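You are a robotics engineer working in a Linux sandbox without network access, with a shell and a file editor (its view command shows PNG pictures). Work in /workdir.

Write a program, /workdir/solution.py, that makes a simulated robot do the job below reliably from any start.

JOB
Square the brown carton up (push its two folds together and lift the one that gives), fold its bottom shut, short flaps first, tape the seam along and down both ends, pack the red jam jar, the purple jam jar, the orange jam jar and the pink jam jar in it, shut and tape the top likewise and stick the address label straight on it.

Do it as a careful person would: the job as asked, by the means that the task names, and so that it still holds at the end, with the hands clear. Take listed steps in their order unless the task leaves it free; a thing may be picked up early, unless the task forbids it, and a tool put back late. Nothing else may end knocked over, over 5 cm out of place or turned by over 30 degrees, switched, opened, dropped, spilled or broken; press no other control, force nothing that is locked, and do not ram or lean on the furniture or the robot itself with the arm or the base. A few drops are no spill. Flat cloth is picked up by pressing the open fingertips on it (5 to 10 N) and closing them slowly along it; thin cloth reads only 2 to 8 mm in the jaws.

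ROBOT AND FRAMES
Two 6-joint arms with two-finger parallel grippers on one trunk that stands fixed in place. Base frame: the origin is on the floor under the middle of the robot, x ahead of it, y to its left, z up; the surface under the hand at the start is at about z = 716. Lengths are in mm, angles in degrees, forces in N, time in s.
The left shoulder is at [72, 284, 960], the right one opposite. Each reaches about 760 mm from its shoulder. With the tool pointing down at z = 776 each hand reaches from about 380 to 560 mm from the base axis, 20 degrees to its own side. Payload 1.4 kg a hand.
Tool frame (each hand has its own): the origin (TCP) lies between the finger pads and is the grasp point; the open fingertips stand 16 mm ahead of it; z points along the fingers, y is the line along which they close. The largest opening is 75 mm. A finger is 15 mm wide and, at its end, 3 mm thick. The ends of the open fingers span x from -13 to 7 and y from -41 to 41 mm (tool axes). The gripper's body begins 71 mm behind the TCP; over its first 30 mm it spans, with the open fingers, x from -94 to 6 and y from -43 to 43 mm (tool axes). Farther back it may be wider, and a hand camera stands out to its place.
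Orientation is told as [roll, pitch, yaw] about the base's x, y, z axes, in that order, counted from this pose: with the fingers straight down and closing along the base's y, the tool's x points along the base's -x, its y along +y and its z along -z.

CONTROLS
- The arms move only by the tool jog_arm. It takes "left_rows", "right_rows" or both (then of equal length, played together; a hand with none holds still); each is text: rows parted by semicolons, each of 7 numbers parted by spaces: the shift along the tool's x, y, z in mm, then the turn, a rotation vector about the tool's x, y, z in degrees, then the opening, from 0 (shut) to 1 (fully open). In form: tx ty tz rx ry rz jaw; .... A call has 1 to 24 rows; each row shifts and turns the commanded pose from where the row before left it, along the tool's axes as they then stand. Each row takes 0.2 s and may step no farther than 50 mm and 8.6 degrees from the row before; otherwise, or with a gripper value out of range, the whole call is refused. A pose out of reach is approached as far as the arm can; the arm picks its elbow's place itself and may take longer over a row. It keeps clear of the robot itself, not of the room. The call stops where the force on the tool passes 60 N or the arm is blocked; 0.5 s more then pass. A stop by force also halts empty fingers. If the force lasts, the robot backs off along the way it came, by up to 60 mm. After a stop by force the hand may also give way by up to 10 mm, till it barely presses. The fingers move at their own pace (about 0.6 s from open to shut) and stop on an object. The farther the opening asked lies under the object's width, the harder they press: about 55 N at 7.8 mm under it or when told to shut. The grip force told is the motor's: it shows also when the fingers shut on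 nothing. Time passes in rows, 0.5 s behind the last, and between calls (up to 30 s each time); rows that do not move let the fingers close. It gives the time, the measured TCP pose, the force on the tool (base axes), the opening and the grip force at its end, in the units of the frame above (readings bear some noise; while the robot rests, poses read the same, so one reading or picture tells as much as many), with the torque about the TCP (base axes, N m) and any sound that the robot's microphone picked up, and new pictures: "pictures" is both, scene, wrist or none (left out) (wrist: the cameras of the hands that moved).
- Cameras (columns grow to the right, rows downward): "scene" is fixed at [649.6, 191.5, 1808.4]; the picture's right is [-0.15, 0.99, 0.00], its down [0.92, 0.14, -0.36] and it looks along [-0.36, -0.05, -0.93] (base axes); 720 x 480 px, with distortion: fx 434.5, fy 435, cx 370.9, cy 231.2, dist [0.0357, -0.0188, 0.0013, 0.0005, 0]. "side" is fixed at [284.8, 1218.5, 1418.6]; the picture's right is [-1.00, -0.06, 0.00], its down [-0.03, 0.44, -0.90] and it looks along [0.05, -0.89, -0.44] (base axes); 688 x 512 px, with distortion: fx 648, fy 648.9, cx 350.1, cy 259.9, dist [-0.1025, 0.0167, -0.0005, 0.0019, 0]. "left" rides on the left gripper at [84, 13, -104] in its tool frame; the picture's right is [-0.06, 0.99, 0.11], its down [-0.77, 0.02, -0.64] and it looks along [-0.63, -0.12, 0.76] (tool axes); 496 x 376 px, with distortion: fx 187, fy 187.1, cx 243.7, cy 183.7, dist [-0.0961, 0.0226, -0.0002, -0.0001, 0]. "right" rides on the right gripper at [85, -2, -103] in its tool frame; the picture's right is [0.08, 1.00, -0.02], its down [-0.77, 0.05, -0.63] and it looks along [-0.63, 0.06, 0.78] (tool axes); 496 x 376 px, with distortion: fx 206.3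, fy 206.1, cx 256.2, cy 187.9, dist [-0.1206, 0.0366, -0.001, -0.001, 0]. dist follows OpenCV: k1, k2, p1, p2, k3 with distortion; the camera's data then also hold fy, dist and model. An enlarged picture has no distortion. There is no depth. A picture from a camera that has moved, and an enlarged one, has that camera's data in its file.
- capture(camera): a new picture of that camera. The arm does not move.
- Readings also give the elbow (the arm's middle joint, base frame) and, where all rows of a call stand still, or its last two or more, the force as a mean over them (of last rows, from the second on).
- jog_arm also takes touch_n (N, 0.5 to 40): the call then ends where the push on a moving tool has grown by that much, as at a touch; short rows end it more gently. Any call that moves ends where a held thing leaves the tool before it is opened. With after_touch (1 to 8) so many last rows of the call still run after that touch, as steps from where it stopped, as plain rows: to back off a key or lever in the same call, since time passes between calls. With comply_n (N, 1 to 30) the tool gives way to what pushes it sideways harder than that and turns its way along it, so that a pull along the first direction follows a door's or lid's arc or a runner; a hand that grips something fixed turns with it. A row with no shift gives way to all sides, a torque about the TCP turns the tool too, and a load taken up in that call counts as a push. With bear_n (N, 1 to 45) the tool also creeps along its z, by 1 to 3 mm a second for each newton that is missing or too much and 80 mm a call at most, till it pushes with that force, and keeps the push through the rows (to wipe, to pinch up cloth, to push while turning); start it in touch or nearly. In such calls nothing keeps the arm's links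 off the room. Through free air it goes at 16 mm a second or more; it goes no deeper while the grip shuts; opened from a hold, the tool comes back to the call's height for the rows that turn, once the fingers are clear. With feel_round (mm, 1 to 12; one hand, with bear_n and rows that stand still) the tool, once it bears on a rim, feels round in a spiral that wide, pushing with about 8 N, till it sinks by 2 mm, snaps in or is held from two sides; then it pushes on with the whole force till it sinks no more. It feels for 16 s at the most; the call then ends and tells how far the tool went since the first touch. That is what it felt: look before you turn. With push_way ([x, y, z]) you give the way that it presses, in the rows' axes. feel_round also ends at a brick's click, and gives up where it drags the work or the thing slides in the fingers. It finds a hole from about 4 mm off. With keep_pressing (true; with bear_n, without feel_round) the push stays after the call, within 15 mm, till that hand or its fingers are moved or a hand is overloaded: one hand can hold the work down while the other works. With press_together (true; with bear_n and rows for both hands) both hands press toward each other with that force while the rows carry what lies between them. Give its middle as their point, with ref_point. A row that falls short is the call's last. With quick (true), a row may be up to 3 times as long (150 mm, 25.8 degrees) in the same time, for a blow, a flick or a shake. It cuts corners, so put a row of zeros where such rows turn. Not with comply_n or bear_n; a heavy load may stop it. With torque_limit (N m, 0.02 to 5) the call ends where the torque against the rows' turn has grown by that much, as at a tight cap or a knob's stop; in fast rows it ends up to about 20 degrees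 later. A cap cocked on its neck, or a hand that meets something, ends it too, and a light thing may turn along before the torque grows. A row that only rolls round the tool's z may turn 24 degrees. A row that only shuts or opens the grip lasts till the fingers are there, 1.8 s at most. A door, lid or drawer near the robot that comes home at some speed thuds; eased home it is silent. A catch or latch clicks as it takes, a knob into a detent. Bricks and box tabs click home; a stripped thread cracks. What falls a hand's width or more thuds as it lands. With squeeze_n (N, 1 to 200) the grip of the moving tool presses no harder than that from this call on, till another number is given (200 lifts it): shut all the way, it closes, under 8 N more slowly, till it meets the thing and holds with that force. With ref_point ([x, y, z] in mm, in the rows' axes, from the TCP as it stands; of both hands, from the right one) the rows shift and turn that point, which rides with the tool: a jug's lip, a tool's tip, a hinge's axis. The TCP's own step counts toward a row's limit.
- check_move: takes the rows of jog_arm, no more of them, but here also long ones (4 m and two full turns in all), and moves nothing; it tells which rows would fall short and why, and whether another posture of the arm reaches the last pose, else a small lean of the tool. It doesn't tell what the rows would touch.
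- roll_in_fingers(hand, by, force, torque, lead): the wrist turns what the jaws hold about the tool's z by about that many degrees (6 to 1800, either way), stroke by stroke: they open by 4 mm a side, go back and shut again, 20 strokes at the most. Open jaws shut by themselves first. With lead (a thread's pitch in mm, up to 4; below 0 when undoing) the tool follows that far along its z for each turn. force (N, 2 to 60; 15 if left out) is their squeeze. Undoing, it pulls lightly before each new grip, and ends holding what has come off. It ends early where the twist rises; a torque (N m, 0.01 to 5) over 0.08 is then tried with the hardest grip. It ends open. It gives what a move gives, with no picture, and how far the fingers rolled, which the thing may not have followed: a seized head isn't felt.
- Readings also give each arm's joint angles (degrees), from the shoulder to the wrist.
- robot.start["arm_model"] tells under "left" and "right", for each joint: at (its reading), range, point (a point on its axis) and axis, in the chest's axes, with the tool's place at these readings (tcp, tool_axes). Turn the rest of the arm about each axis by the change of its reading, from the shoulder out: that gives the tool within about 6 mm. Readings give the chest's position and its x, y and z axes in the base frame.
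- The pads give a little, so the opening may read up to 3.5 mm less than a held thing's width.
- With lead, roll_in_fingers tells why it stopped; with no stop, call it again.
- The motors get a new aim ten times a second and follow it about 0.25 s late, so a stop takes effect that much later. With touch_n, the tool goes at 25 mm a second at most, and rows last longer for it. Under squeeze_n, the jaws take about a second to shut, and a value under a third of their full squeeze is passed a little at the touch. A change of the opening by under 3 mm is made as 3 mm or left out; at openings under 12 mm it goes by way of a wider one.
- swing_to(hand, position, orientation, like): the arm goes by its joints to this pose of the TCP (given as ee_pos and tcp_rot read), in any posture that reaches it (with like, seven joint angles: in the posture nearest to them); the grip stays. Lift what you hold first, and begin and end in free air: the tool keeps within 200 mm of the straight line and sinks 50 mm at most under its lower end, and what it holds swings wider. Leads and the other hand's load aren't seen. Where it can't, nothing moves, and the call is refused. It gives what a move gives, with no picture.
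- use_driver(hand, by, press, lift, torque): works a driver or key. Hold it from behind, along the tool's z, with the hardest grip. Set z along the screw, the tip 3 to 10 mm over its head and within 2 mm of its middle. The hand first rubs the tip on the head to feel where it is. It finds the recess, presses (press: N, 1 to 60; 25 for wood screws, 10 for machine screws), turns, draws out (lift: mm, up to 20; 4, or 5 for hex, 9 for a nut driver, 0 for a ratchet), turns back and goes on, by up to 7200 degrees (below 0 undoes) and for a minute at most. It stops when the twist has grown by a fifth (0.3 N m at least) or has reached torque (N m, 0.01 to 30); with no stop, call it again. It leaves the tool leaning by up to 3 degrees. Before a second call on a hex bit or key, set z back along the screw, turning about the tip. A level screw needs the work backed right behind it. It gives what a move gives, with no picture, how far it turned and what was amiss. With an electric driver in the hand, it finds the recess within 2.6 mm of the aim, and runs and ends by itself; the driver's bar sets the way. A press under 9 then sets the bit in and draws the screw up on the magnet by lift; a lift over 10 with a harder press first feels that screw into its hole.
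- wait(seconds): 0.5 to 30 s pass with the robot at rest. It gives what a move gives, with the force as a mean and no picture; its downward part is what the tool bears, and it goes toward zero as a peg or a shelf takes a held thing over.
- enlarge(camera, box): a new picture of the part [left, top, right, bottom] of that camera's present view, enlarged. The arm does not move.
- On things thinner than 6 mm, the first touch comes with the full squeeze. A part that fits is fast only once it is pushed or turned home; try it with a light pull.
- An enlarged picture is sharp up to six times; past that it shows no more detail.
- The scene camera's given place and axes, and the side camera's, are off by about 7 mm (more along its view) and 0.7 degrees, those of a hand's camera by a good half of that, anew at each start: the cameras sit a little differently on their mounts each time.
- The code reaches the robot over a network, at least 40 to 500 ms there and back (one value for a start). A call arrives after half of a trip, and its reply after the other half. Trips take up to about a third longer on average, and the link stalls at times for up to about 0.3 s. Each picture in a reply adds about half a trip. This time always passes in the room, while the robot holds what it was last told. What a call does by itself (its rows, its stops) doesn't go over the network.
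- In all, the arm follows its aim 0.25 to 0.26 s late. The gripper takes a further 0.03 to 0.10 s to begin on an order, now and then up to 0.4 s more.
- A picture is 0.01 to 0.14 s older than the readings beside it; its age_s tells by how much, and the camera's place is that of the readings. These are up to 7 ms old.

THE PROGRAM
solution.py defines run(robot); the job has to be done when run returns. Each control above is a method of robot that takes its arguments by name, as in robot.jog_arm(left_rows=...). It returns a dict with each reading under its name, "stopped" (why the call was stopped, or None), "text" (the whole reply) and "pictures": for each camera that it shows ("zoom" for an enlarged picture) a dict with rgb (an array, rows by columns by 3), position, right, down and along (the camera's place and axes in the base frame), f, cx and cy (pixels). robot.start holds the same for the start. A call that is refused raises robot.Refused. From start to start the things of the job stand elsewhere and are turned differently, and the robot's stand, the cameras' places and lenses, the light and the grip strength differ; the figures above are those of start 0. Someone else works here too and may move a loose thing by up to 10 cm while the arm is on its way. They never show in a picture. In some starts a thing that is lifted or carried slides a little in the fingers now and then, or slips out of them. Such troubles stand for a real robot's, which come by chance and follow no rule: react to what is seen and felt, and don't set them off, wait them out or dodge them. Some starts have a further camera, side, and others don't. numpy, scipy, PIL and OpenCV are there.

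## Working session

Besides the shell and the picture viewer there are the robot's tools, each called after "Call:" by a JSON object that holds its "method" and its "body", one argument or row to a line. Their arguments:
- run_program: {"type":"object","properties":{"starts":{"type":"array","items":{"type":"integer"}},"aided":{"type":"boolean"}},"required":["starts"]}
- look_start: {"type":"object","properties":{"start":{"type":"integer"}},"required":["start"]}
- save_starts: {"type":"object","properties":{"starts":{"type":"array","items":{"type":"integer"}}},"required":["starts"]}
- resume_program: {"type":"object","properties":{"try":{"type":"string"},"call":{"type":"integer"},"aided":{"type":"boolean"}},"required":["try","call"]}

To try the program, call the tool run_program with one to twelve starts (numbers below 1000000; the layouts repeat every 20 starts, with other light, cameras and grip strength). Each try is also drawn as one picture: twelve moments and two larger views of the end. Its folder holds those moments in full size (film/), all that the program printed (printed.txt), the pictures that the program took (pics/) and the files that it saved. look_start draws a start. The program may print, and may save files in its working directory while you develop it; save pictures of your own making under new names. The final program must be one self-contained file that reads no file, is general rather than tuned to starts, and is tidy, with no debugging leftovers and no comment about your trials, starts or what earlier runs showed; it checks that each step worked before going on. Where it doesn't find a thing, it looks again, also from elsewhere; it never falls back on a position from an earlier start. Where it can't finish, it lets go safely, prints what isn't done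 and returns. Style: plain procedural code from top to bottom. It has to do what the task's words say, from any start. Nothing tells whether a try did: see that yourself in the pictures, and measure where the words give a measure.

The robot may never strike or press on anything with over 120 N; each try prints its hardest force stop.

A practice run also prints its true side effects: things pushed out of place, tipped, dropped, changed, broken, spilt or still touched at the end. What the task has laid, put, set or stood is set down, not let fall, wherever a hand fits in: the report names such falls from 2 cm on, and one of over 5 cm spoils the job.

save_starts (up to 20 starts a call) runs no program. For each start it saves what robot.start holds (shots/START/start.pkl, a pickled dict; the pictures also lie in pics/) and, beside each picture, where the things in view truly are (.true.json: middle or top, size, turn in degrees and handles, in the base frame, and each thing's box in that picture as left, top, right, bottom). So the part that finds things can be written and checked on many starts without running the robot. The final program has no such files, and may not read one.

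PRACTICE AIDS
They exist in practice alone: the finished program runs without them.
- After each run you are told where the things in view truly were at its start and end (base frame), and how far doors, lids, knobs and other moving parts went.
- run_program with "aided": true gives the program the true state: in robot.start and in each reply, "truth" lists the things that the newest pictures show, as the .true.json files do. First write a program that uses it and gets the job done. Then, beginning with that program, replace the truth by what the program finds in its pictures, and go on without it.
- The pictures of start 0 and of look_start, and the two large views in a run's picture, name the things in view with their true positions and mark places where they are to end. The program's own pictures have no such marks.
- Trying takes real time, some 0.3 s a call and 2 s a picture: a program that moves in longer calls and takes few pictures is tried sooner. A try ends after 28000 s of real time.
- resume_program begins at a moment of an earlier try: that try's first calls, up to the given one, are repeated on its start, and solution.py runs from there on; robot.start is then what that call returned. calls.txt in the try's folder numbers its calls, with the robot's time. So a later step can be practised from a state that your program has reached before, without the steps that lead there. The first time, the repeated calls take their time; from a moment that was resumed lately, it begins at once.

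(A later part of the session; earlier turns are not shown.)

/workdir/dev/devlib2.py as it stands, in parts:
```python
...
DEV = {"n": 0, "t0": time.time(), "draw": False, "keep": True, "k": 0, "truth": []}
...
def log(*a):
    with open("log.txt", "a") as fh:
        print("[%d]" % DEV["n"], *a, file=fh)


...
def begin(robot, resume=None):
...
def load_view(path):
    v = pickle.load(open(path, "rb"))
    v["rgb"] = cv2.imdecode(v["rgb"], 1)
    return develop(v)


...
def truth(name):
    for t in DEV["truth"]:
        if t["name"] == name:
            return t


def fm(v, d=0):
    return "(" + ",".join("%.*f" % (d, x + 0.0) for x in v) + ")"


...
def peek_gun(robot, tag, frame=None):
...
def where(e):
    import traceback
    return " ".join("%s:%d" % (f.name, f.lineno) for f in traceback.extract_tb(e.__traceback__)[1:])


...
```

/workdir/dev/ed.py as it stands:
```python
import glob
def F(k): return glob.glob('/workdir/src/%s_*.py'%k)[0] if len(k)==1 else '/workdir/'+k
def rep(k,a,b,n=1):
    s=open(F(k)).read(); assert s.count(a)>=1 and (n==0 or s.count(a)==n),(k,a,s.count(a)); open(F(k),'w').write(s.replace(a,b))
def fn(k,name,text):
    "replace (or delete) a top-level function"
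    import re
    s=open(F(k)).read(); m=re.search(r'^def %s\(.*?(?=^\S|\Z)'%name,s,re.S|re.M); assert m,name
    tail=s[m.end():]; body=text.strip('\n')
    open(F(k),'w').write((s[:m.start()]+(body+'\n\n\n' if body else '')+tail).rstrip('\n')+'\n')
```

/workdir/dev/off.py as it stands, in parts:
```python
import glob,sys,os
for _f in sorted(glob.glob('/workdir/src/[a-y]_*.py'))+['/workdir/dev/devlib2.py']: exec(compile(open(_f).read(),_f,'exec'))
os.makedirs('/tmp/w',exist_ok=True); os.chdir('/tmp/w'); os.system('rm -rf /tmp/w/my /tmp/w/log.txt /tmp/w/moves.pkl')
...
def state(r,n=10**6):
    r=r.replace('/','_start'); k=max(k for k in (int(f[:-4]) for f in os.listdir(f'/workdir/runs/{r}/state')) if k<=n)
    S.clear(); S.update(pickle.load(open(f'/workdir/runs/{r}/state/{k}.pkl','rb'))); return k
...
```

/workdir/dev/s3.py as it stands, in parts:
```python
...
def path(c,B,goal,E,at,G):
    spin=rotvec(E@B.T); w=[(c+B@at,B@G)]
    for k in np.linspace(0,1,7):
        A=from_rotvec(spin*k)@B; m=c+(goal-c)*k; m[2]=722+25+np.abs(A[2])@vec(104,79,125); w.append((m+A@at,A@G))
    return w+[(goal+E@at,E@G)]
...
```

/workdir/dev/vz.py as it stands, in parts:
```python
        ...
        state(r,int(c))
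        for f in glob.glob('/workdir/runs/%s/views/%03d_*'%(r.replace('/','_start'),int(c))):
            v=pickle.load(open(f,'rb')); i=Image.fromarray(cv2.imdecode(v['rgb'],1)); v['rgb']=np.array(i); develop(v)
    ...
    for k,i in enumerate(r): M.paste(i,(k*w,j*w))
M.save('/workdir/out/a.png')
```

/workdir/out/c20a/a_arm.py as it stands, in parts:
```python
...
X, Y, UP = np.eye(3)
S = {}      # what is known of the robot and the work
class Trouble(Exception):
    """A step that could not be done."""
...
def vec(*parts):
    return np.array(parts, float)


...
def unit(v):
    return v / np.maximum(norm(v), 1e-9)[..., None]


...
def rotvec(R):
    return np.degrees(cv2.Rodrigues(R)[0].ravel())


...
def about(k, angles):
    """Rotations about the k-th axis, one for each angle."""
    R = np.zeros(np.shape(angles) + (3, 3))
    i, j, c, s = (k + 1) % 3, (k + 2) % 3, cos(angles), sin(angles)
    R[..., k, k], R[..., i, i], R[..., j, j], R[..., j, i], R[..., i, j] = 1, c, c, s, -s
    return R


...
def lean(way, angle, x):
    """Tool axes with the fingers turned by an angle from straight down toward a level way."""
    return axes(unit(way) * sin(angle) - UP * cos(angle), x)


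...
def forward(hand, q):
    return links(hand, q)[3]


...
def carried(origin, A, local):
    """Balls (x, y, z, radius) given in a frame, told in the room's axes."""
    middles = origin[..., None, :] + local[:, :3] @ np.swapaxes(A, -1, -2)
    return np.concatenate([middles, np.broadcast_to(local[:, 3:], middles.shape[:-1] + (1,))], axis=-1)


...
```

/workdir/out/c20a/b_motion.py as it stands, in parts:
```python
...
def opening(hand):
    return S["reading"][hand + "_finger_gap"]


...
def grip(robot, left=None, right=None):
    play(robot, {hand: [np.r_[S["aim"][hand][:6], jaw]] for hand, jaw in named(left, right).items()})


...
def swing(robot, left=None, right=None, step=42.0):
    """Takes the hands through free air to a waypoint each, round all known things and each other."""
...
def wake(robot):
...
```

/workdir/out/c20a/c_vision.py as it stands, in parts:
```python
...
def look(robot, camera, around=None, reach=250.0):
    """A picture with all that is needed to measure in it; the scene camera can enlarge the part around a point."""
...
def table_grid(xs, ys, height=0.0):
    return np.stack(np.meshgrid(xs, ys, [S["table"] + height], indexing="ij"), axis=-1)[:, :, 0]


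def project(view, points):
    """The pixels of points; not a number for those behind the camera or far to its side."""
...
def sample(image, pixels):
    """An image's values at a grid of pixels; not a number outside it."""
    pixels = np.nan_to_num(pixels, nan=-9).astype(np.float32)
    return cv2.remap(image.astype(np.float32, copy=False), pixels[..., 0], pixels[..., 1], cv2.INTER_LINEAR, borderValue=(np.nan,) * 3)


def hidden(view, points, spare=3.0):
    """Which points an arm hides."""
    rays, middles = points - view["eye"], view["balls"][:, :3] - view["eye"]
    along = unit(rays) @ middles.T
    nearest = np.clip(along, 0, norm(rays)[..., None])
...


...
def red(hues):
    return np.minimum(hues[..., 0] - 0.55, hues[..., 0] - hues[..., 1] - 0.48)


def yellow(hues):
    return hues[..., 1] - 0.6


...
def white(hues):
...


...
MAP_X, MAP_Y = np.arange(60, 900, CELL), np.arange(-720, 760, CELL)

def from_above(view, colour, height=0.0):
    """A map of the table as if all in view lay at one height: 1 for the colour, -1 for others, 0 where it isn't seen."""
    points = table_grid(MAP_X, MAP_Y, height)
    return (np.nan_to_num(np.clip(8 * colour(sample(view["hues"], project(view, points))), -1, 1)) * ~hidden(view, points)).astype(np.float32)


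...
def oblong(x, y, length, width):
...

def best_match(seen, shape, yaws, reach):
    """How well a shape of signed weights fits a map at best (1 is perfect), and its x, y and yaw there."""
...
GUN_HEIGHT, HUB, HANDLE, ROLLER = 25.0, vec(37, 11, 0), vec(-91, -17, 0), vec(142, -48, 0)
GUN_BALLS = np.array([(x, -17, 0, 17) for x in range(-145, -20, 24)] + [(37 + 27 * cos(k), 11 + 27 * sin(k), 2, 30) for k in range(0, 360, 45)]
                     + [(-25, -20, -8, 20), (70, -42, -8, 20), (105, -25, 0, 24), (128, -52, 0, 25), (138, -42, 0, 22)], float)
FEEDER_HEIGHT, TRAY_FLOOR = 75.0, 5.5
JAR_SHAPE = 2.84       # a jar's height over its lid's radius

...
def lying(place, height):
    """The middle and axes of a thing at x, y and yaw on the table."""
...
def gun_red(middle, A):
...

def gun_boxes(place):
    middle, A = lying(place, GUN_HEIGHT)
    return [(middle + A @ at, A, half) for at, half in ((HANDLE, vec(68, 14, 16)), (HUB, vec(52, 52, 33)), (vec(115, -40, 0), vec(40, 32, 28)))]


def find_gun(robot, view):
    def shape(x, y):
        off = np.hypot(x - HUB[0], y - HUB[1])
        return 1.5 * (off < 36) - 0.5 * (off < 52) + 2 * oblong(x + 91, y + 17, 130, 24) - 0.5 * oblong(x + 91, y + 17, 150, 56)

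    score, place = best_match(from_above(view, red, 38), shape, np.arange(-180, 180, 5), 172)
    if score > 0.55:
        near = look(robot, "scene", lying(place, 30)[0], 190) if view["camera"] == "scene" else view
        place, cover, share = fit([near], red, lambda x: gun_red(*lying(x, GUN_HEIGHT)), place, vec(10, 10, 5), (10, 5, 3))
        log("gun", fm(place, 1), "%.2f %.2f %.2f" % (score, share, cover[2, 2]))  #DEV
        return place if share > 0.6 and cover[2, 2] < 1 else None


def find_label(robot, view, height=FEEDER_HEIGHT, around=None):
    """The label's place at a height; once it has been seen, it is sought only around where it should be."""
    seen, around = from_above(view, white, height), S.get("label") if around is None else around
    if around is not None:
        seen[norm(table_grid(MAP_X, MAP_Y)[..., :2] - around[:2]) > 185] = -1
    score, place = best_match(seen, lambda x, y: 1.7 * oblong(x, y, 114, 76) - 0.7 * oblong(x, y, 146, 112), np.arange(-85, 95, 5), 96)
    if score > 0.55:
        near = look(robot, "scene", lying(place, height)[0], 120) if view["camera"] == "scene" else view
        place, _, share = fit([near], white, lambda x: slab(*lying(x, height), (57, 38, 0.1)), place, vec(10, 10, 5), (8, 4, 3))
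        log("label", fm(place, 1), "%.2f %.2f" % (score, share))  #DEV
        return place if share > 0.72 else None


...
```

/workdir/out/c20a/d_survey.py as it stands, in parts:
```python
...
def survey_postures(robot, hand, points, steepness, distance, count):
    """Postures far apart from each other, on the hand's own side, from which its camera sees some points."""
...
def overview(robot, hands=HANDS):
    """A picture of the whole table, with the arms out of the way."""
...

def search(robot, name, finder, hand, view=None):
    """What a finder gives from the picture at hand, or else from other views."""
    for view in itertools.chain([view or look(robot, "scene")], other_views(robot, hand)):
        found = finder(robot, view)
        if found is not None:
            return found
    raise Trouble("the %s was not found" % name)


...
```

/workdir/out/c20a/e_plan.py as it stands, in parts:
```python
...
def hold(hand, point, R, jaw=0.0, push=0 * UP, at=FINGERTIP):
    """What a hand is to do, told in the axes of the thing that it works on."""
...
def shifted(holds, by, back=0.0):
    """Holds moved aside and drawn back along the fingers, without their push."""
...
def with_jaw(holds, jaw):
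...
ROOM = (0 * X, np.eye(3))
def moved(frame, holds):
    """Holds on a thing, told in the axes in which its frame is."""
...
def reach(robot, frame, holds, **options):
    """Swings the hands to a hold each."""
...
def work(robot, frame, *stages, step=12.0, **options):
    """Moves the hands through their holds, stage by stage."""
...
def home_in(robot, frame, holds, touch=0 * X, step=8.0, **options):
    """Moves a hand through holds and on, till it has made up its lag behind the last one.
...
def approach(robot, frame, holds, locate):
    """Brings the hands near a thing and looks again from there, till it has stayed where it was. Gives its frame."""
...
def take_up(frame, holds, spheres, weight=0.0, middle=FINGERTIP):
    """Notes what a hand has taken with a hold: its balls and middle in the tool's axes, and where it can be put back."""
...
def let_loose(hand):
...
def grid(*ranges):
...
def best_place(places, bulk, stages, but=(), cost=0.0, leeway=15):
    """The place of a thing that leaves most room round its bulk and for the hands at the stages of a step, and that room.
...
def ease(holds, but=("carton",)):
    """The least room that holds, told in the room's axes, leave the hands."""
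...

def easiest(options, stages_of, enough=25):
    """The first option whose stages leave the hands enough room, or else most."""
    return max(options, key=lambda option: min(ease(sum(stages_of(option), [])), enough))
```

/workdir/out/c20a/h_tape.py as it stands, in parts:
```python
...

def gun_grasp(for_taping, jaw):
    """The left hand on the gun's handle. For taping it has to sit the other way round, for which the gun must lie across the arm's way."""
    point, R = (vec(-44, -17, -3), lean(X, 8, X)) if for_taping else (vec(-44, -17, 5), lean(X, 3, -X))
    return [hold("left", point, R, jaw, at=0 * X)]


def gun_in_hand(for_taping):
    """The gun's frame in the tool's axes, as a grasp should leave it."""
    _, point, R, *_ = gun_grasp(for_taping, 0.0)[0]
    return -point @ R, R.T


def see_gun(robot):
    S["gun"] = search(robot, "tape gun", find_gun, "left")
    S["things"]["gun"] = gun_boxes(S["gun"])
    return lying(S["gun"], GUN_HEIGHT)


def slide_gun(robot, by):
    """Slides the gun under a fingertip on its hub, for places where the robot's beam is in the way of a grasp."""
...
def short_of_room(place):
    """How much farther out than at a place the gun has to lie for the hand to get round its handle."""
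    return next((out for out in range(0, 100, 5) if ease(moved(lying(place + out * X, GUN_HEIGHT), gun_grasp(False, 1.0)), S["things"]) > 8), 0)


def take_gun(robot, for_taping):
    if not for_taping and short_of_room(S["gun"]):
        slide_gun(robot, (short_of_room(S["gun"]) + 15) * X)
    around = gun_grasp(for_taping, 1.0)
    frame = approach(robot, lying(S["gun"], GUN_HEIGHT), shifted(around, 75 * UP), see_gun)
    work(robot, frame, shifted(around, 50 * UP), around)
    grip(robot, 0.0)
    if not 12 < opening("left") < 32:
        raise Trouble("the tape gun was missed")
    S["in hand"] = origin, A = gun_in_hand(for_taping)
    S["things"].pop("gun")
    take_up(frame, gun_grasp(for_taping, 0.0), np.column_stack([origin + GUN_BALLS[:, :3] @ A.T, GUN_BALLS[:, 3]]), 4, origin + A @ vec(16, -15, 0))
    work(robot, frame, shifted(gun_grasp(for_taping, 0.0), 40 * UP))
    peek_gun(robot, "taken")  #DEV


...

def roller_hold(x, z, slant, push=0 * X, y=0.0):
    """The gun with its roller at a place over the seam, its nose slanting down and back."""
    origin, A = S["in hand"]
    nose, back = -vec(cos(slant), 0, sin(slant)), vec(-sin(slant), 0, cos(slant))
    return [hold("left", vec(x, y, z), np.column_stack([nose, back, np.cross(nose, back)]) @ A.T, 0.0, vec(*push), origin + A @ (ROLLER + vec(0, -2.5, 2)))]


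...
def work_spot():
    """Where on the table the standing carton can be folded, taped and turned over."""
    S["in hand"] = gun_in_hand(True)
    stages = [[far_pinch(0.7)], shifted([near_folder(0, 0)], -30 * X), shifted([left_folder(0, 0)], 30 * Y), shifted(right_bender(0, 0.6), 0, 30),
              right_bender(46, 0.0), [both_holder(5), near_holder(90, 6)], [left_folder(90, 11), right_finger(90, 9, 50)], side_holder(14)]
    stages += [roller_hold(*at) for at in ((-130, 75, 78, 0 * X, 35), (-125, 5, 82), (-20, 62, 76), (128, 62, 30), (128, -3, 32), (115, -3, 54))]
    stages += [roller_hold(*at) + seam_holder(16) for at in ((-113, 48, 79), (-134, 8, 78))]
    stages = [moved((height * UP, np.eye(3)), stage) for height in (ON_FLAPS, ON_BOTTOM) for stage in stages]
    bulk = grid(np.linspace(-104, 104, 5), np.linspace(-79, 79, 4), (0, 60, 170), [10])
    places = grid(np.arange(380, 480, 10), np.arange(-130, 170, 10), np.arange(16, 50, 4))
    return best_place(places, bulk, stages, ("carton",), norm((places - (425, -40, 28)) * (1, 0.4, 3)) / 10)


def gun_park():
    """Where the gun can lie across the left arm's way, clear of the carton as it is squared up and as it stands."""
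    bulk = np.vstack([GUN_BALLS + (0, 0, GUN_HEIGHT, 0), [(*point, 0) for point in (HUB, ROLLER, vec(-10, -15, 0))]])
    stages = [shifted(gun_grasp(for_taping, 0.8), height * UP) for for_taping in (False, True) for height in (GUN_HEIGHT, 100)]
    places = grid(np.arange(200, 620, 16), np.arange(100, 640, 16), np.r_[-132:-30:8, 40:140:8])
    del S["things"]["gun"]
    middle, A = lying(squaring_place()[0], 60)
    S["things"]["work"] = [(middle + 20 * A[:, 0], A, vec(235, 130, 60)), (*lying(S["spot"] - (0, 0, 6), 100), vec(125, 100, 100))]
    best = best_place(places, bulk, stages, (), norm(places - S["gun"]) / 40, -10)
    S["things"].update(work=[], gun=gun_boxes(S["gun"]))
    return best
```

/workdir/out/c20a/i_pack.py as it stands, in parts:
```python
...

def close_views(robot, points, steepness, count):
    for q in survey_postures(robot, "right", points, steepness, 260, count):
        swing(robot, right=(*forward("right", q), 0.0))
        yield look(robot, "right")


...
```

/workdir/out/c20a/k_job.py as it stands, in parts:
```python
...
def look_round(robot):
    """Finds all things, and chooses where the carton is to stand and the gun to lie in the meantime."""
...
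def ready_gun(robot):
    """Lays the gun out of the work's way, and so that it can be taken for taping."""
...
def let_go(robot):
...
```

```bash
cd /workdir && python3 - <<'E'
import sys; sys.path.insert(0,'dev')
from ed import *
fn('c','from_above','''
def evidence(view, colour, points):
    """For a grid of points: 1 where the picture shows the colour, -1 for others, 0 where it doesn't show them."""
    return np.nan_to_num(np.clip(8 * colour(sample(view["hues"], project(view, points))), -1, 1)) * ~hidden(view, points)


def from_above(view, colour, height=0.0):
    """A map of a colour on the table, as if all in view lay at one height."""
    return evidence(view, colour, table_grid(MAP_X, MAP_Y, height)).astype(np.float32)
''')
rep('c','''FEEDER_HEIGHT, TRAY_FLOOR = 75.0, 5.5
''','''# For each angle by which the gun can rest rolled about its handle: how steeply its nose then rises, and its height.
GUN_RESTS = {0: (0, GUN_HEIGHT), 90: (7, 47), -90: (20, 48), 180: (0, 27)}
FEEDER_HEIGHT, TRAY_FLOOR = 75.0, 5.5
''')
fn('c','gun_boxes','''
def gun_frame(place, rolled=0):
    rise, height = GUN_RESTS[rolled]
    return place * (1, 1, 0) + UP * (S["table"] + height), about(2, place[..., 2]) @ about(1, -rise) @ about(0, rolled)


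def gun_boxes(place, rolled=0):
    middle, A = gun_frame(place, rolled)
    return [(middle + A @ at, A, half) for at, half in ((HANDLE, vec(68, 14, 16)), (HUB, vec(52, 52, 33)), (vec(115, -40, 0), vec(40, 32, 28)))]
''')
rep('c','gun_red(*lying(x, GUN_HEIGHT))','gun_red(*gun_frame(x))')
rep('c','''def find_label(robot''','''def find_handle(_, view):
    """The middle and the line of the gun's handle, however the gun lies."""
    seen = from_above(view, red, 35) * (S["on table"] > -60)
    score, place = best_match(seen, lambda x, y: 3 * oblong(x, y, 130, 26) - oblong(x, y, 150, 56), np.arange(0, 180, 5), 92)
    log("handle", fm(place), "%.2f" % score)  #DEV
    return place if score > 0.5 else None


def gun_likeness(views, middles, A):
    """For each of many frames of the gun, how well the pictures agree with its red handle and hub and its yellow roll."""
    sides, rim = about(0, np.arange(0, 360, 45)) @ UP, about(2, np.arange(0, 360, 24)) @ X
    parts = [(red, [(HANDLE + x * X + 13 * out, out) for x in range(-60, 61, 24) for out in sides]),
             (red, [(HUB + 25 * UP + 30 * out, UP) for out in rim]),
             (yellow, [(HUB + z * UP + 48 * out, out) for z in (-18, 0, 18) for out in rim])]
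    total = 0.0
    for view, (colour, marks) in itertools.product(views, parts):
        offsets, normals = np.einsum("njk,mik->inmj", A, marks)
        points = middles[:, None] + offsets
        facing = (unit(view["eye"] - points) * normals).sum(axis=2)
        total += (evidence(view, colour, points) * np.clip(3 * facing, 0, 1)).sum(axis=1)
    return total


def find_fallen_gun(views, handle):
    """The gun's place and how it is rolled, from pictures taken round its handle."""
    found = []
    for rolled, turned in itertools.product(GUN_RESTS, (0, 180)):
        places = handle + grid(range(-15, 16, 5), range(-15, 16, 5), turned + np.arange(-9, 10, 3))
        places -= gun_frame(places, rolled)[1] @ HANDLE * (1, 1, 0)
        likeness = gun_likeness(views, *gun_frame(places, rolled))
        found.append((likeness.max(), rolled, *places[np.argsort(likeness)[-4:]].mean(axis=0)))
    log("fallen gun", *map(fm, sorted(found)[::-1][:3]))  #DEV
    _, rolled, *place = max(found)
    return vec(*place), rolled


def find_label(robot''')
# close_views to the survey part, for either hand
fn('i','close_views','')
rep('d','''def search(robot''','''def close_views(robot, hand, points, steepness, count):
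    for q in survey_postures(robot, hand, points, steepness, 260, count):
        swing(robot, **{hand: (*forward(hand, q), 0.0)})
        yield look(robot, hand)


def search(robot''')
rep('i','close_views(robot, ','close_views(robot, "right", ',2)
rep('e','''def easiest(options, stages_of, enough=25):
    """The first option whose stages leave the hands enough room, or else most."""
    return max(options, key=lambda option: min(ease(sum(stages_of(option), [])), enough))''','''def easiest(options, stages_of, enough=25, but=("carton",)):
    """The first option whose stages leave the hands enough room, or else most."""
    return max(options, key=lambda option: min(ease(sum(stages_of(option), []), but), enough))''')
rep('h','lying(S["gun"], GUN_HEIGHT)','gun_frame(S["gun"])',0)
rep('h','lying(place + out * X, GUN_HEIGHT)','gun_frame(place + out * X)')
rep('h','lying(place, GUN_HEIGHT)','gun_frame(place)')
fn('h','gun_in_hand','''
def gun_in_hand(grasp):
    """The gun's frame in the tool's axes, as a grasp should leave it."""
    _, point, R, *_ = grasp[0]
    return -point @ R, R.T
''')
rep('h','gun_in_hand(True)','gun_in_hand(gun_grasp(True, 0.0))')
fn('h','take_gun','''
def grip_gun(robot, frame, grasp):
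    grip(robot, 0.0)
    if not 12 < opening("left") < 40:
        raise Trouble("the tape gun was missed")
    S["in hand"] = origin, A = gun_in_hand(grasp)
    S["things"].pop("gun")
    take_up(frame, grasp, carried(origin, A, GUN_BALLS), 4, origin + A @ vec(16, -15, 0))


def take_gun(robot, for_taping):
    if not for_taping and short_of_room(S["gun"]):
        slide_gun(robot, (short_of_room(S["gun"]) + 15) * X)
    around = gun_grasp(for_taping, 1.0)
    frame = approach(robot, gun_frame(S["gun"]), shifted(around, 75 * UP), see_gun)
    work(robot, frame, shifted(around, 50 * UP), around)
    grip_gun(robot, frame, gun_grasp(for_taping, 0.0))
    work(robot, frame, shifted(gun_grasp(for_taping, 0.0), 40 * UP))
    peek_gun(robot, "taken")  #DEV
''')
rep('h','''def roller_hold(''','''def roll_gun(robot, place, rolled, by):
    """Takes the gun from above by its handle, rolls it through most of a quarter turn on a free spot, and lets it settle."""
    def grasp(sway, slant, side, jaw=0.0):
        R = about(0, sway - rolled) @ lean(X, slant, side * X)
        return [hold("left", GUN_NECK - 4 * R[:, 2], R, jaw, at=0 * X)]

    def from_the_top(holds):
        return [shifted(holds, rise * UP) for rise in (110, 55, 0)]

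    frame, S["things"]["gun"] = gun_frame(place, rolled), gun_boxes(place, rolled)[1:]
    option = easiest(grid((0, 12, -12, 24, -24), (0, 15, -15, 30), (1, -1)), lambda option: from_the_top(moved(frame, grasp(*option, 0.8))), 14, ())
    log("roll", fm(option), round(ease(sum(from_the_top(moved(frame, grasp(*option, 0.8))), []), ())))  #DEV
    high, low, around = from_the_top(moved(frame, grasp(*option, 0.8)))
    reach(robot, ROOM, high)
    home_in(robot, ROOM, low)
    work(robot, ROOM, around, step=8)
    grip_gun(robot, frame, grasp(0, *option[1:]))
    S["taken"]["left"] = with_jaw(around, 0.0)
    work(robot, ROOM, with_jaw(high, 0.0))
    peek_gun(robot, "raised")  #DEV
    A = about(0, rolled + 0.8 * by)
    spheres = carried(0 * X, A, GUN_BALLS)
    down = moved((UP * (spheres[:, 3] - spheres[:, 2]).max(), A), grasp(0, *option[1:]))
    away = shifted(with_jaw(down, 0.7), 0, 45)
    places = grid(np.arange(250, 640, 16), np.arange(-40, 640, 16), np.arange(-180, 180, 12))
    goal = lying(best_place(places, GUN_BULK + (0, 0, 0, 15), [down, *from_the_top(away)], leeway=0)[0], 0)
    log("goal", fm(goal[0]), fm(rotvec(goal[1])))  #DEV
    reach(robot, goal, shifted(down, 60 * UP), step=22)
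    work(robot, goal, down, step=8)
    let_loose("left")
    work(robot, goal, down)
    peek_gun(robot, "down")  #DEV
    grip(robot, 0.7)
    work(robot, goal, away, shifted(away, 110 * UP))
    peek_gun(robot, "rolled")  #DEV


def right_gun(robot):
    """Rolls a gun that has fallen on its edge or its back over, till it lies as it should."""
    for _ in range(4):
        if find_gun(robot, overview(robot)) is not None:
            return
        handle = search(robot, "tape gun", find_handle, "left", S["scene"])
        middle, A = lying(handle, 40)
        S["things"]["gun"] = [(middle, A, vec(240, 70, 70))]
        views = [look(robot, "scene", middle, 260), *close_views(robot, "left", middle + grid((-140, -60, 60, 140), [0], [0]) @ A.T, (0.6, 1), 4)]
        place, rolled = find_fallen_gun(views, handle)
        if not rolled:
            return
        roll_gun(robot, place, rolled, -90 * np.sign(rolled))


def roller_hold(''')
rep('h','''def gun_grasp(for_taping, jaw):''','''GUN_NECK = vec(-44, -17, 0)
GUN_BULK = np.vstack([GUN_BALLS + (0, 0, GUN_HEIGHT, 0), [(*point, 0) for point in (HUB, ROLLER, vec(-10, -15, 0))]])


def gun_grasp(for_taping, jaw):''')
rep('h','''    point, R = (vec(-44, -17, -3), lean(X, 8, X)) if for_taping else (vec(-44, -17, 5), lean(X, 3, -X))
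    return [hold("left", point, R, jaw, at=0 * X)]''','''    rise, R = (-3, lean(X, 8, X)) if for_taping else (5, lean(X, 3, -X))
    return [hold("left", GUN_NECK + rise * UP, R, jaw, at=0 * X)]''')
rep('h','''    bulk = np.vstack([GUN_BALLS + (0, 0, GUN_HEIGHT, 0), [(*point, 0) for point in (HUB, ROLLER, vec(-10, -15, 0))]])
''','')
rep('h','best_place(places, bulk, stages, (), norm','best_place(places, GUN_BULK, stages, (), norm')
E
cat > /tmp/t1.py <<'E'
import sys; sys.path.insert(0,'/workdir/dev')
from off import *
import time
for r,s,ns in (('110/125',289,(291,294,297)),('091/60',392,(394,396))):
    state(r,s); V=lambda n: load_view(glob.glob('/workdir/runs/%s/views/%03d_*'%(r.replace('/','_start'),n))[0])
    h=find_handle(None,V(s)); t=time.time()
    print(find_fallen_gun([V(s)]+[V(n) for n in ns],h),time.time()-t)
    print(find_fallen_gun([V(s)],h))
print(open('log.txt').read())
E
python3 /tmp/t1.py
```

```text
(array([354.3, 150.4,  51.5]), -90) 0.8664240837097168
(array([228.3,  17.3, 234.5]), 180)
(array([215. ,  74.2, 233.5]), 180) 0.6324880123138428
(array([346.7, 196.6,  55.8]), 180)
[0] handle (300,84,50) 0.72
[0] fallen gun (38,-90,354,150,52) (27,180,223,27,226) (3,90,357,151,52)
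[0] fallen gun (16,180,228,17,234) (10,-90,360,156,51) (9,180,364,148,54)
[0] handle (284,136,55) 0.64
[0] fallen gun (3,180,215,74,234) (-6,180,342,194,56) (-16,-90,220,63,230)
[0] fallen gun (0,180,347,197,56) (-0,180,218,72,234) (-12,90,333,203,55)
```

```bash
cd /workdir && cat > /tmp/t2.py <<'E'
import sys; sys.path.insert(0,'/workdir/dev')
from off import *
ims=[]
for r,ns,pl,ro in (('110/125',(289,291,294),vec(354,150,51.5),-90),('091/60',(392,394,396),vec(342,194,56),180)):
    state(r,ns[0]); V=lambda n: load_view(glob.glob('/workdir/runs/%s/views/%03d_*'%(r.replace('/','_start'),n))[0])
    m,A=gun_frame(pl,ro)
    for n in ns:
        v=V(n); px=project(v,m+grid((-170,170),(-70,70),(-30,30))@A.T); h,w=v['rgb'].shape[:2]
        a,b=np.clip([np.nanmin(px,0),np.nanmax(px,0)],0,(w,h)).astype(int)
        if (b-a).min()<5: a,b=np.array((0,0)),np.array((w,h))
        k=250/max(b-a)
        def cut(im):
            o=np.zeros((250,250,3),np.uint8); c=cv2.resize(im[a[1]:b[1],a[0]:b[0]],None,fx=k,fy=k); o[:c.shape[0],:c.shape[1]]=c; return o
        im=cut(v['rgb'][...,::-1]); H=v['hues']
        e=cut((np.dstack([white(H)>0,yellow(H)>0,red(H)>0])*200).astype(np.uint8))
        rim=about(2,np.arange(0,360,24))@X
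        P=np.array([m+A@(HUB+z*UP+48*o) for z in (-18,0,18) for o in rim]); N=np.array([A@o for z in range(3) for o in rim])
        f=(unit(v['eye']-P)*N).sum(1)>0.2
        print(r,n,fm(np.nanmedian(sample(H,project(v,P[f][None]))[0],0),2),f.sum())
        for p in np.vstack([project(v,P[f]),project(v,np.array([m+A@(HANDLE+x*X) for x in (-66,0,66)]))]):
            if np.isfinite(p).all(): cv2.circle(e,tuple(((p-a)*k).astype(int)),2,(255,255,255),-1)
        ims.append(np.vstack([im,e]))
cv2.imwrite('/workdir/out/a.png',np.hstack(ims))
E
python3 /tmp/t2.py
```

```text
110/125 289 (0.58,0.35,0.05) 18
110/125 291 (0.57,0.51,-0.26) 18
110/125 294 (0.55,0.52,-0.20) 18Traceback (most recent call last):
  File "/tmp/t2.py", line 19, in <module>
    print(r,n,fm(np.nanmedian(sample(H,project(v,P[f][None]))[0],0),2),f.sum())
                              ~~~~~~^^^^^^^^^^^^^^^^^^^^^^^^^
  File "/workdir/src/c_vision.py", line 69, in sample
    return cv2.remap(image.astype(np.float32, copy=False), pixels[..., 0], pixels[..., 1], cv2.INTER_LINEAR, borderValue=(np.nan,) * 3)
           ~~~~~~~~~^^^^^^^^^^^^^^^^^^^^^^^^^^^^^^^^^^^^^^^^^^^^^^^^^^^^^^^^^^^^^^^^^^^^^^^^^^^^^^^^^^^^^^^^^^^^^^^^^^^^^^^^^^^^^^^^^^^
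cv2.error: OpenCV(4.12.0) /io/opencv/modules/imgproc/src/imgwarp.cpp:1703: error: (-215:Assertion failed) !_map1.empty() in function 'remap'
```

View /workdir/out/a.png

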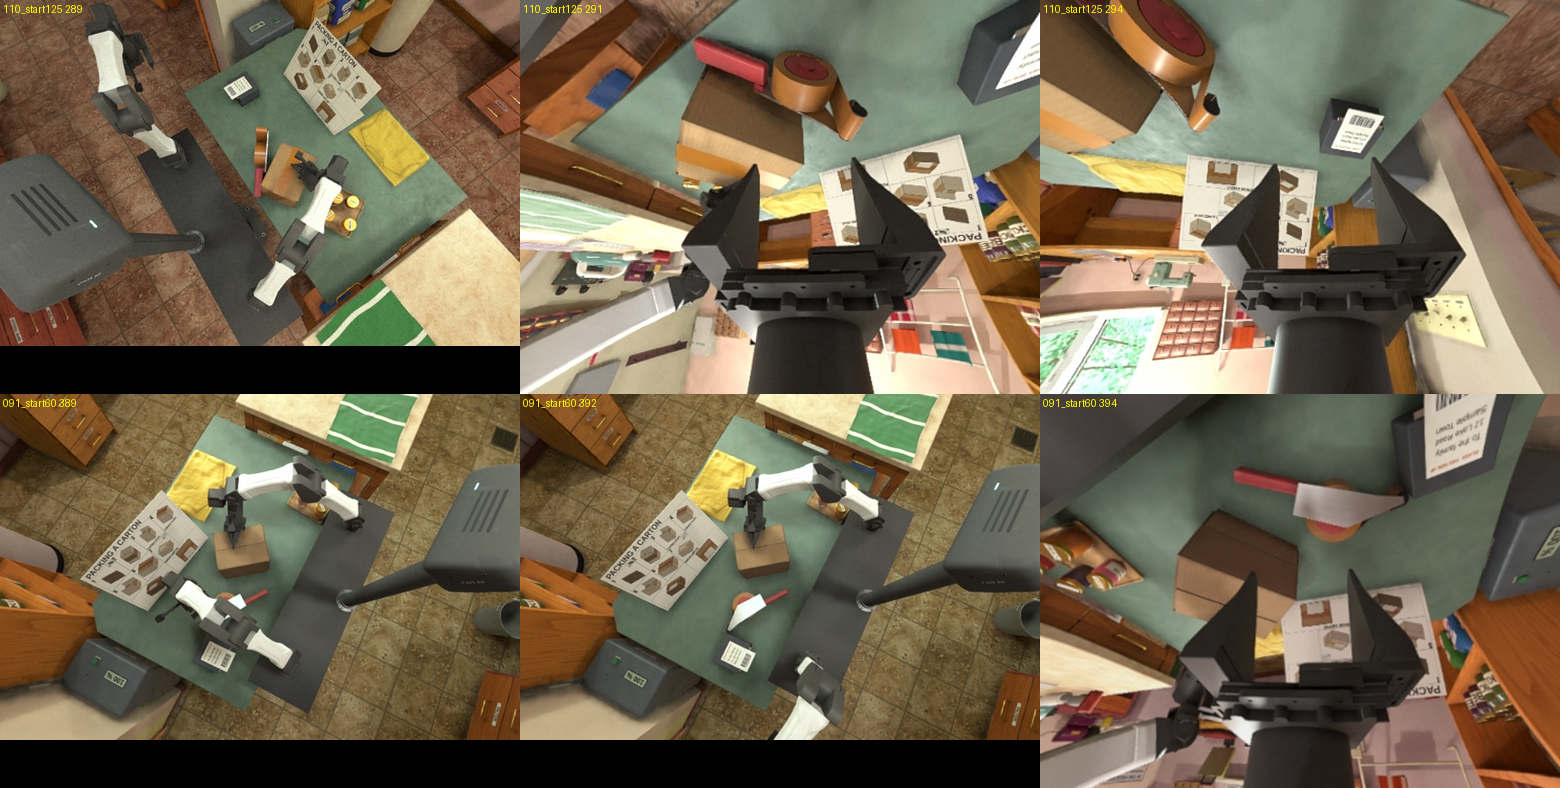

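```bash
cd /workdir && python3 - <<'E'
import sys; sys.path.insert(0,'dev')
from ed import *
rep('c','''def yellow(hues):''','''def orange(hues):
    return np.minimum(hues[..., 0] + hues[..., 1] - 0.7, 0.42 - np.abs(hues[..., 0] - hues[..., 1]))


def yellow(hues):''')
rep('c','(yellow, [(HUB','(orange, [(HUB'); rep('c','its yellow roll','its orange roll')
E
sed -i 's/yellow(H)/orange(H)/; s/        print(r,n,fm/        if f.any(): print(r,n,fm/' /tmp/t2.py; python3 /tmp/t2.py; python3 /tmp/t1.py
```

```text
110/125 289 (0.58,0.35,0.05) 18
110/125 291 (0.57,0.51,-0.26) 18
110/125 294 (0.55,0.52,-0.20) 18
091/60 394 (0.17,-0.00,-0.34) 9
091/60 396 (0.36,0.15,-0.62) 12
(array([353.1, 151.7,  51.5]), -90) 0.8585662841796875
(array([350.9, 154.9,  52.2]), -90)
(array([348.4, 203.7,  56.5]), 180) 0.6475331783294678
(array([346.7, 196.6,  55.8]), 180)
[0] handle (300,84,50) 0.72
[0] fallen gun (101,-90,353,152,52) (68,90,351,153,54) (33,180,385,123,41)
[0] fallen gun (33,-90,351,155,52) (30,90,355,158,54) (18,180,364,151,56)
[0] handle (284,136,55) 0.64
[0] fallen gun (3,180,348,204,56) (3,180,215,74,234) (-16,-90,220,63,230)
[0] fallen gun (0,180,347,197,56) (-0,180,218,72,234) (-12,90,333,203,55)
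```

View /workdir/out/a.png

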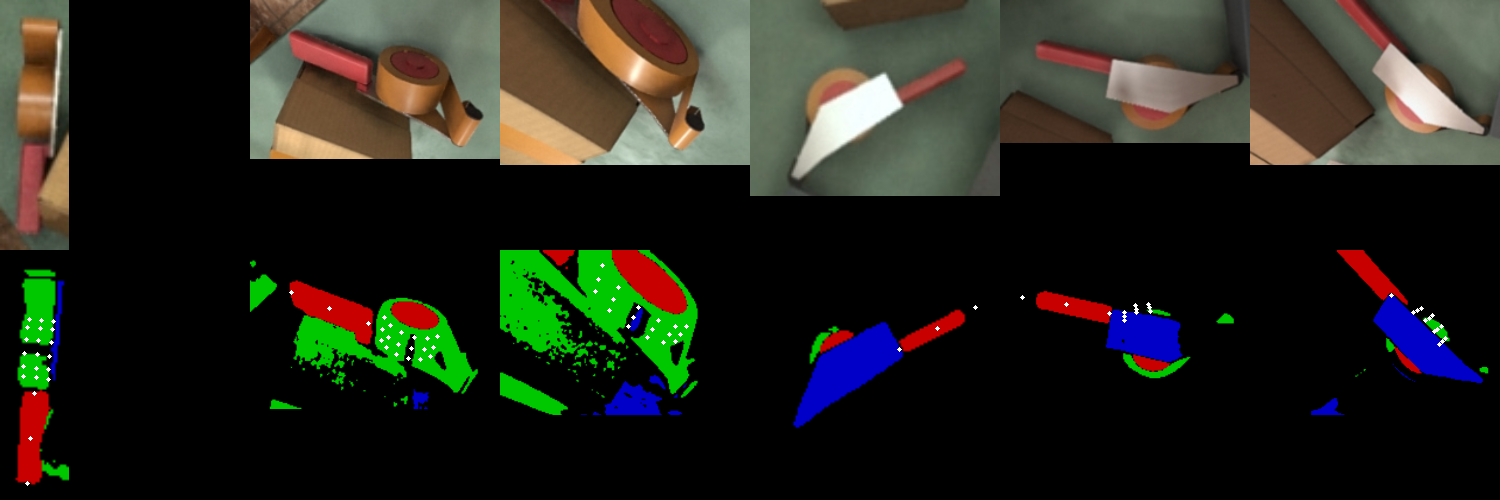

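```bash
cd /workdir && cat > /tmp/t3.py <<'E'
import sys; sys.path.insert(0,'/workdir/dev')
from off import *
ims=[]
for r,n,pl,ro,z in (('091/60',392,vec(356,214,56),180,-28),('091/60',394,vec(356,214,56),180,-28),('110/125',291,vec(353,152,51.5),-90,20)):
    state(r,n); v=load_view(glob.glob('/workdir/runs/%s/views/%03d_*'%(r.replace('/','_start'),n))[0])
    m,A=gun_frame(pl,ro)
    G=np.stack(np.meshgrid(np.arange(-180,180,.5),np.arange(80,-80,-.5),[z]),-1)[:,:,0]
    im=np.nan_to_num(sample(v['rgb'],project(v,m+G@A.T))).astype(np.uint8)[...,::-1].copy()
    for x in range(-160,180,20):
        for y in range(-60,80,20): cv2.circle(im,((x+180)*2,(80-y)*2),2 if x%100==0 or y==0 else 1,(255,0,0),-1)
    cv2.circle(im,((37+180)*2,(80-11)*2),100,(0,255,255),1)
    ims.append(im)
cv2.imwrite('/workdir/out/a.png',np.vstack(ims))
E
python3 /tmp/t3.py
```

```text
(no output)
```

View /workdir/out/a.png

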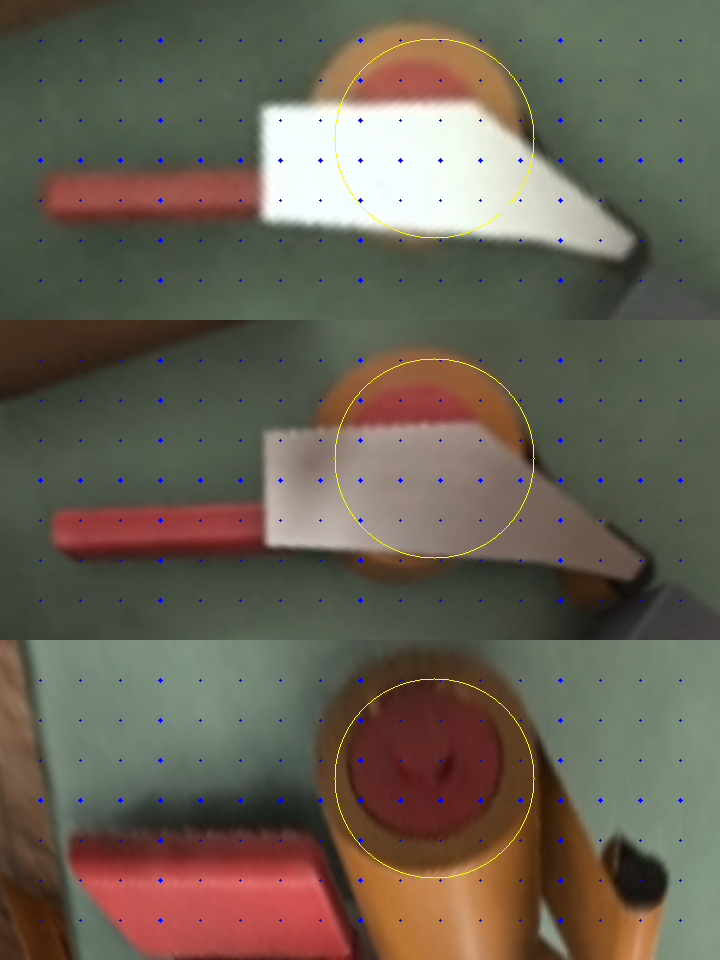

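```bash
cd /workdir && python3 - <<'E'
import sys; sys.path.insert(0,'dev')
from ed import *
fn('c','gun_likeness','''
def gun_likeness(views, middles, A):
    """For each of many frames of the gun, how well the pictures agree with the colours of its handle, hub, roll and side plate."""
    sides, rim = about(0, np.arange(0, 360, 45)) @ UP, about(2, np.arange(0, 360, 22.5)) @ X
    parts = [(red, [(HANDLE + x * X + out * (0, 10, 15), out) for x in range(-55, 41, 19) for out in sides]),
             (red, [(HUB + 25 * UP + 30 * out, UP) for out in rim] + [(HUB - 25 * UP + 29 * out, -UP) for out in rim[2:7]]),
             (orange, [(HUB + z * UP + 50 * out, out) for z in (-18, 0, 18) for out in rim] + [(HUB - 25 * UP + 45 * out, -UP) for out in rim[1:8]]),
             (white, [(point, -UP) for point in grid(range(-25, 60, 20), (-22, 0, 18), [-28])])]
    total = 0.0
    for view, (colour, marks) in itertools.product(views, parts):
        offsets, normals = np.einsum("njk,mik->inmj", A, marks)
        points = middles[:, None] + offsets
        facing = (unit(view["eye"] - points) * normals).sum(axis=2)
        total += (evidence(view, colour, points).clip(-0.5, 1) * np.clip(3 * facing - 0.5, 0, 1)).sum(axis=1)
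    return total
''')
rep('c','''        places = handle + grid(range(-15, 16, 5), range(-15, 16, 5), turned + np.arange(-9, 10, 3))
''','''        places = handle + grid(range(-20, 21, 5), range(-20, 21, 5), turned + np.arange(-9, 10, 3))
''')
rep('h','GUN_NECK - 4 * R[:, 2]','HANDLE + 28 * X - 2 * R[:, 2]')
rep('h','GUN_NECK = vec(-44, -17, 0)\n','')
rep('h','''    rise, R = (-3, lean(X, 8, X)) if for_taping else (5, lean(X, 3, -X))
    return [hold("left", GUN_NECK + rise * UP, R, jaw, at=0 * X)]''','''    point, R = (vec(-44, -17, -3), lean(X, 8, X)) if for_taping else (vec(-44, -17, 5), lean(X, 3, -X))
    return [hold("left", point, R, jaw, at=0 * X)]''')
rep('h','''frame, S["things"]["gun"] = gun_frame(place, rolled), gun_boxes(place, rolled)[1:]''','''frame = middle, A = gun_frame(place, rolled)
    S["things"]["gun"] = gun_boxes(place, rolled)[1:] + [(middle - 27 * A[:, 2], A, vec(40, 29, 1))]''')
E
python3 /tmp/t1.py
cat > dev/gun1.py <<'E'


def tell_gun(robot, tag):
    overview(robot)
    t = truth("red tape gun")
    log(tag, *((fm(vec(*t["centre"]) - UP * S["table"]), "h", fm(vec(*t["handles"][0]) - UP * S["table"]), "y%d t%d" % (t["yaw"], t["tilt"]), fm(t["size"]), fm(vec(*t["foot_top_z"]) - S["table"])) if t else ("?",)))


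def run(robot):
    robot = begin(robot)
    wake(robot)
    look_round(robot)
    rng = np.random.default_rng(int(abs(S["carton"][0]) * 100))
    ready_gun(robot)
    tell_gun(robot, "PARKED")
    for turns in rng.permutation(3):
        try:
            for by in ((90,), (-90,), (90, 90))[turns]:
                handle = search(robot, "tape gun", find_handle, "left", overview(robot))
                middle, A = lying(handle, 40)
                S["things"]["gun"] = [(middle, A, vec(240, 70, 70))]
                views = [look(robot, "scene", middle, 260), *close_views(robot, "left", middle + grid((-140, -60, 60, 140), [0], [0]) @ A.T, (0.6, 1), 2)]
                roll_gun(robot, *find_fallen_gun(views, handle), by)
                tell_gun(robot, "UPSET %d" % by)
        except (Trouble, robot.Refused) as t:
            log("TROUBLE", t, where(t)); let_go(robot)
        for _ in range(2):
            try:
                right_gun(robot)
                break
            except (Trouble, robot.Refused) as t:
                log("TROUBLE", t, where(t)); let_go(robot)
        tell_gun(robot, "RIGHTED")
E
./mk dev/gun1.py; cat dev/dr; cat dev/whole.txt; sed -n 1,40p dev/dry2.py
```

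```text
(array([353.1, 150.4,  51.5]), -90) 1.650129795074463
(array([353.1, 155.7,  53. ]), 90)
(array([353.4, 206.2,  54.2]), 180) 1.2104194164276123
(array([352.6, 204.5,  55. ]), 180)
[0] handle (300,84,50) 0.72
[0] fallen gun (95,-90,353,150,52) (80,90,351,153,54) (33,0,336,168,54)
[0] fallen gun (32,90,353,156,53) (31,-90,356,159,53) (13,0,353,173,49)
[0] handle (284,136,55) 0.64
[0] fallen gun (100,180,353,206,54) (25,0,241,46,235) (19,0,327,228,55)
[0] fallen gun (37,180,353,204,55) (10,0,327,226,55) (9,0,241,46,235)

#!/bin/bash
cd /workdir
(python3 dev/dry2.py "$(cat $1)" "range(0,10)" > /tmp/o1 2>&1 &  python3 dev/dry2.py "$(cat $1)" "range(10,20)" > /tmp/o2 2>&1; wait); cat /tmp/o1 /tmp/o2 | cut -c1-${2:-400}
S["failures"]=0
overview=lambda r: swing(r,aside("left"),aside("right"))
check_label=lambda r:None
find_label=lambda *a:None
is_shut=lambda r: watch_carton(r) or True
tape_ran=lambda: True
_tf=globals().setdefault("_tf0",tape_far_half); tape_far_half=lambda r,f: _tf(r,f) or True
tell_fold=peek; lag_of=lambda f,o: 0*X
def fold(robot,frame,anchor,folder,k,goal,force): work(robot,frame,*[[anchor,folder(a,2)] for a in sweep(flap(k),goal)]); note_flap(k,goal)
get_to_know_arms=take_stock=lambda r:None
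def square(robot):
    slide_flat(robot); open_folds(robot); set_creases(robot); S["carton"][SKEW]=90; note_carton(S["carton"])
def gg(place,t):
    o=[]
    for up in (0,40,75):
        h,pt,R,j,_,at=moved(lying(place,GUN_HEIGHT+up),gun_grasp(t,1.0))[0]; o+=[min(box_gap(balls(h,joints(h,pt,R),1),*b) for b in S["things"]["carton"])]
    return "g%.0f"%min(o)
for st in (look_round,ready_gun,square,stand_up,shut_and_tape,turn_over,shut_and_tape,return_gun,lay_label,press_label):
    LOG.append('|'+st.__name__[:3])
    if st is ready_gun: LOG.append(gg(S["gun"],False))
    if st is return_gun: LOG.append(gg(S["gun's home"],False))
    st(robot)
    if st is stand_up: note_carton(resting(lying(S["spot"], ON_FLAPS)[0], (S["spot"][2], 90, 0), 90, 0, S["carton"][TOP]))
    if st is turn_over: S["things"].pop("jars")
LOG[:]=[re.sub(r'\d+ / \d+ |!! |\[0\]|\[\d+\](?=pi)','',l) for l in LOG if not re.search(r"HANDS.* -(8|9|10|11|12)$|lean . ([89]|1[0-7])$|lag|renew|label g|off|feeler|flat \(",l)]
exec(open('/workdir/dev/off.py').read())
def setup(s):
    R=Fake(s); S.clear(); S.update(pickle.load(open(f'/workdir/out/lay{s}.pkl','rb'))); S['load']={h:EMPTY for h in HANDS}; S['reading']=R.r; S['unsure']=dict.fromkeys(HANDS,0); S['taken']={}
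    S['sent']={h:motor_angles(h) for h in HANDS}; [take_aim(h,0) for h in HANDS]; note_carton(S['carton']); DEV['n']=0
    return Counting(R)
see_carton=lambda robot,*a,**k: note_carton(S['carton'])
peek=lambda *a:None
after_call=lambda r:None
exec(open('/workdir/dev/d2.py').read())
see_gun=lambda robot: lying(S['gun'],GUN_HEIGHT)
peek_gun=peek_label=peek_jars=peek
see_label=lambda robot: lying(S["label"],75)
_op=opening
opening=lambda h: max(_op(h),20)
LOG=[]
def home_in(robot,frame,holds,touch=0,step=8.0,**o): work(robot,frame,holds,step=step,**o); return frame
log=lambda *a: LOG.append('[%d]'%DEV['n']+' '.join(map(str,a)).strip())
def show(place,holds,height=0):
    W=waypoints(lying(vec(*place),height),holds); Q={h:state_of(h,w[0]) for h,w in W.items()}; B={h:balls(h,q[:6],q[6]) for h,q in Q.items()}
    o=[]
    for h in B: 
        g=box_gap(B[h][:,None],*beam(h)); o+=[h[0],fm(Q[h][:6]),'beam %.0f:%d'%(g.min(),g.argmin())]
    if len(B)==2:
        g=norm(B['left'][:,None,:3]-B['right'][None,:,:3])-B['left'][:,None,3]-B['right'][None,:,3]; o+=['arms %.0f'%g.min(),np.array(np.unravel_index(g.argmin(),g.shape))]
    print(place,*o)
if __name__=='__main__':
  for s in eval(sys.argv[2]) if len(sys.argv)>2 else range(20):
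    robot=setup(s); LOG.clear(); t=time.time()
    try: exec(sys.argv[1])
    except Exception as e:
        import traceback; LOG.append('TROUBLE %s %s'%(e,[(f.name,f.lineno) for f in traceback.extract_tb(e.__traceback__)[2:-1]]))
    print(s,'%.0fs'%(time.time()-t),*LOG)
```

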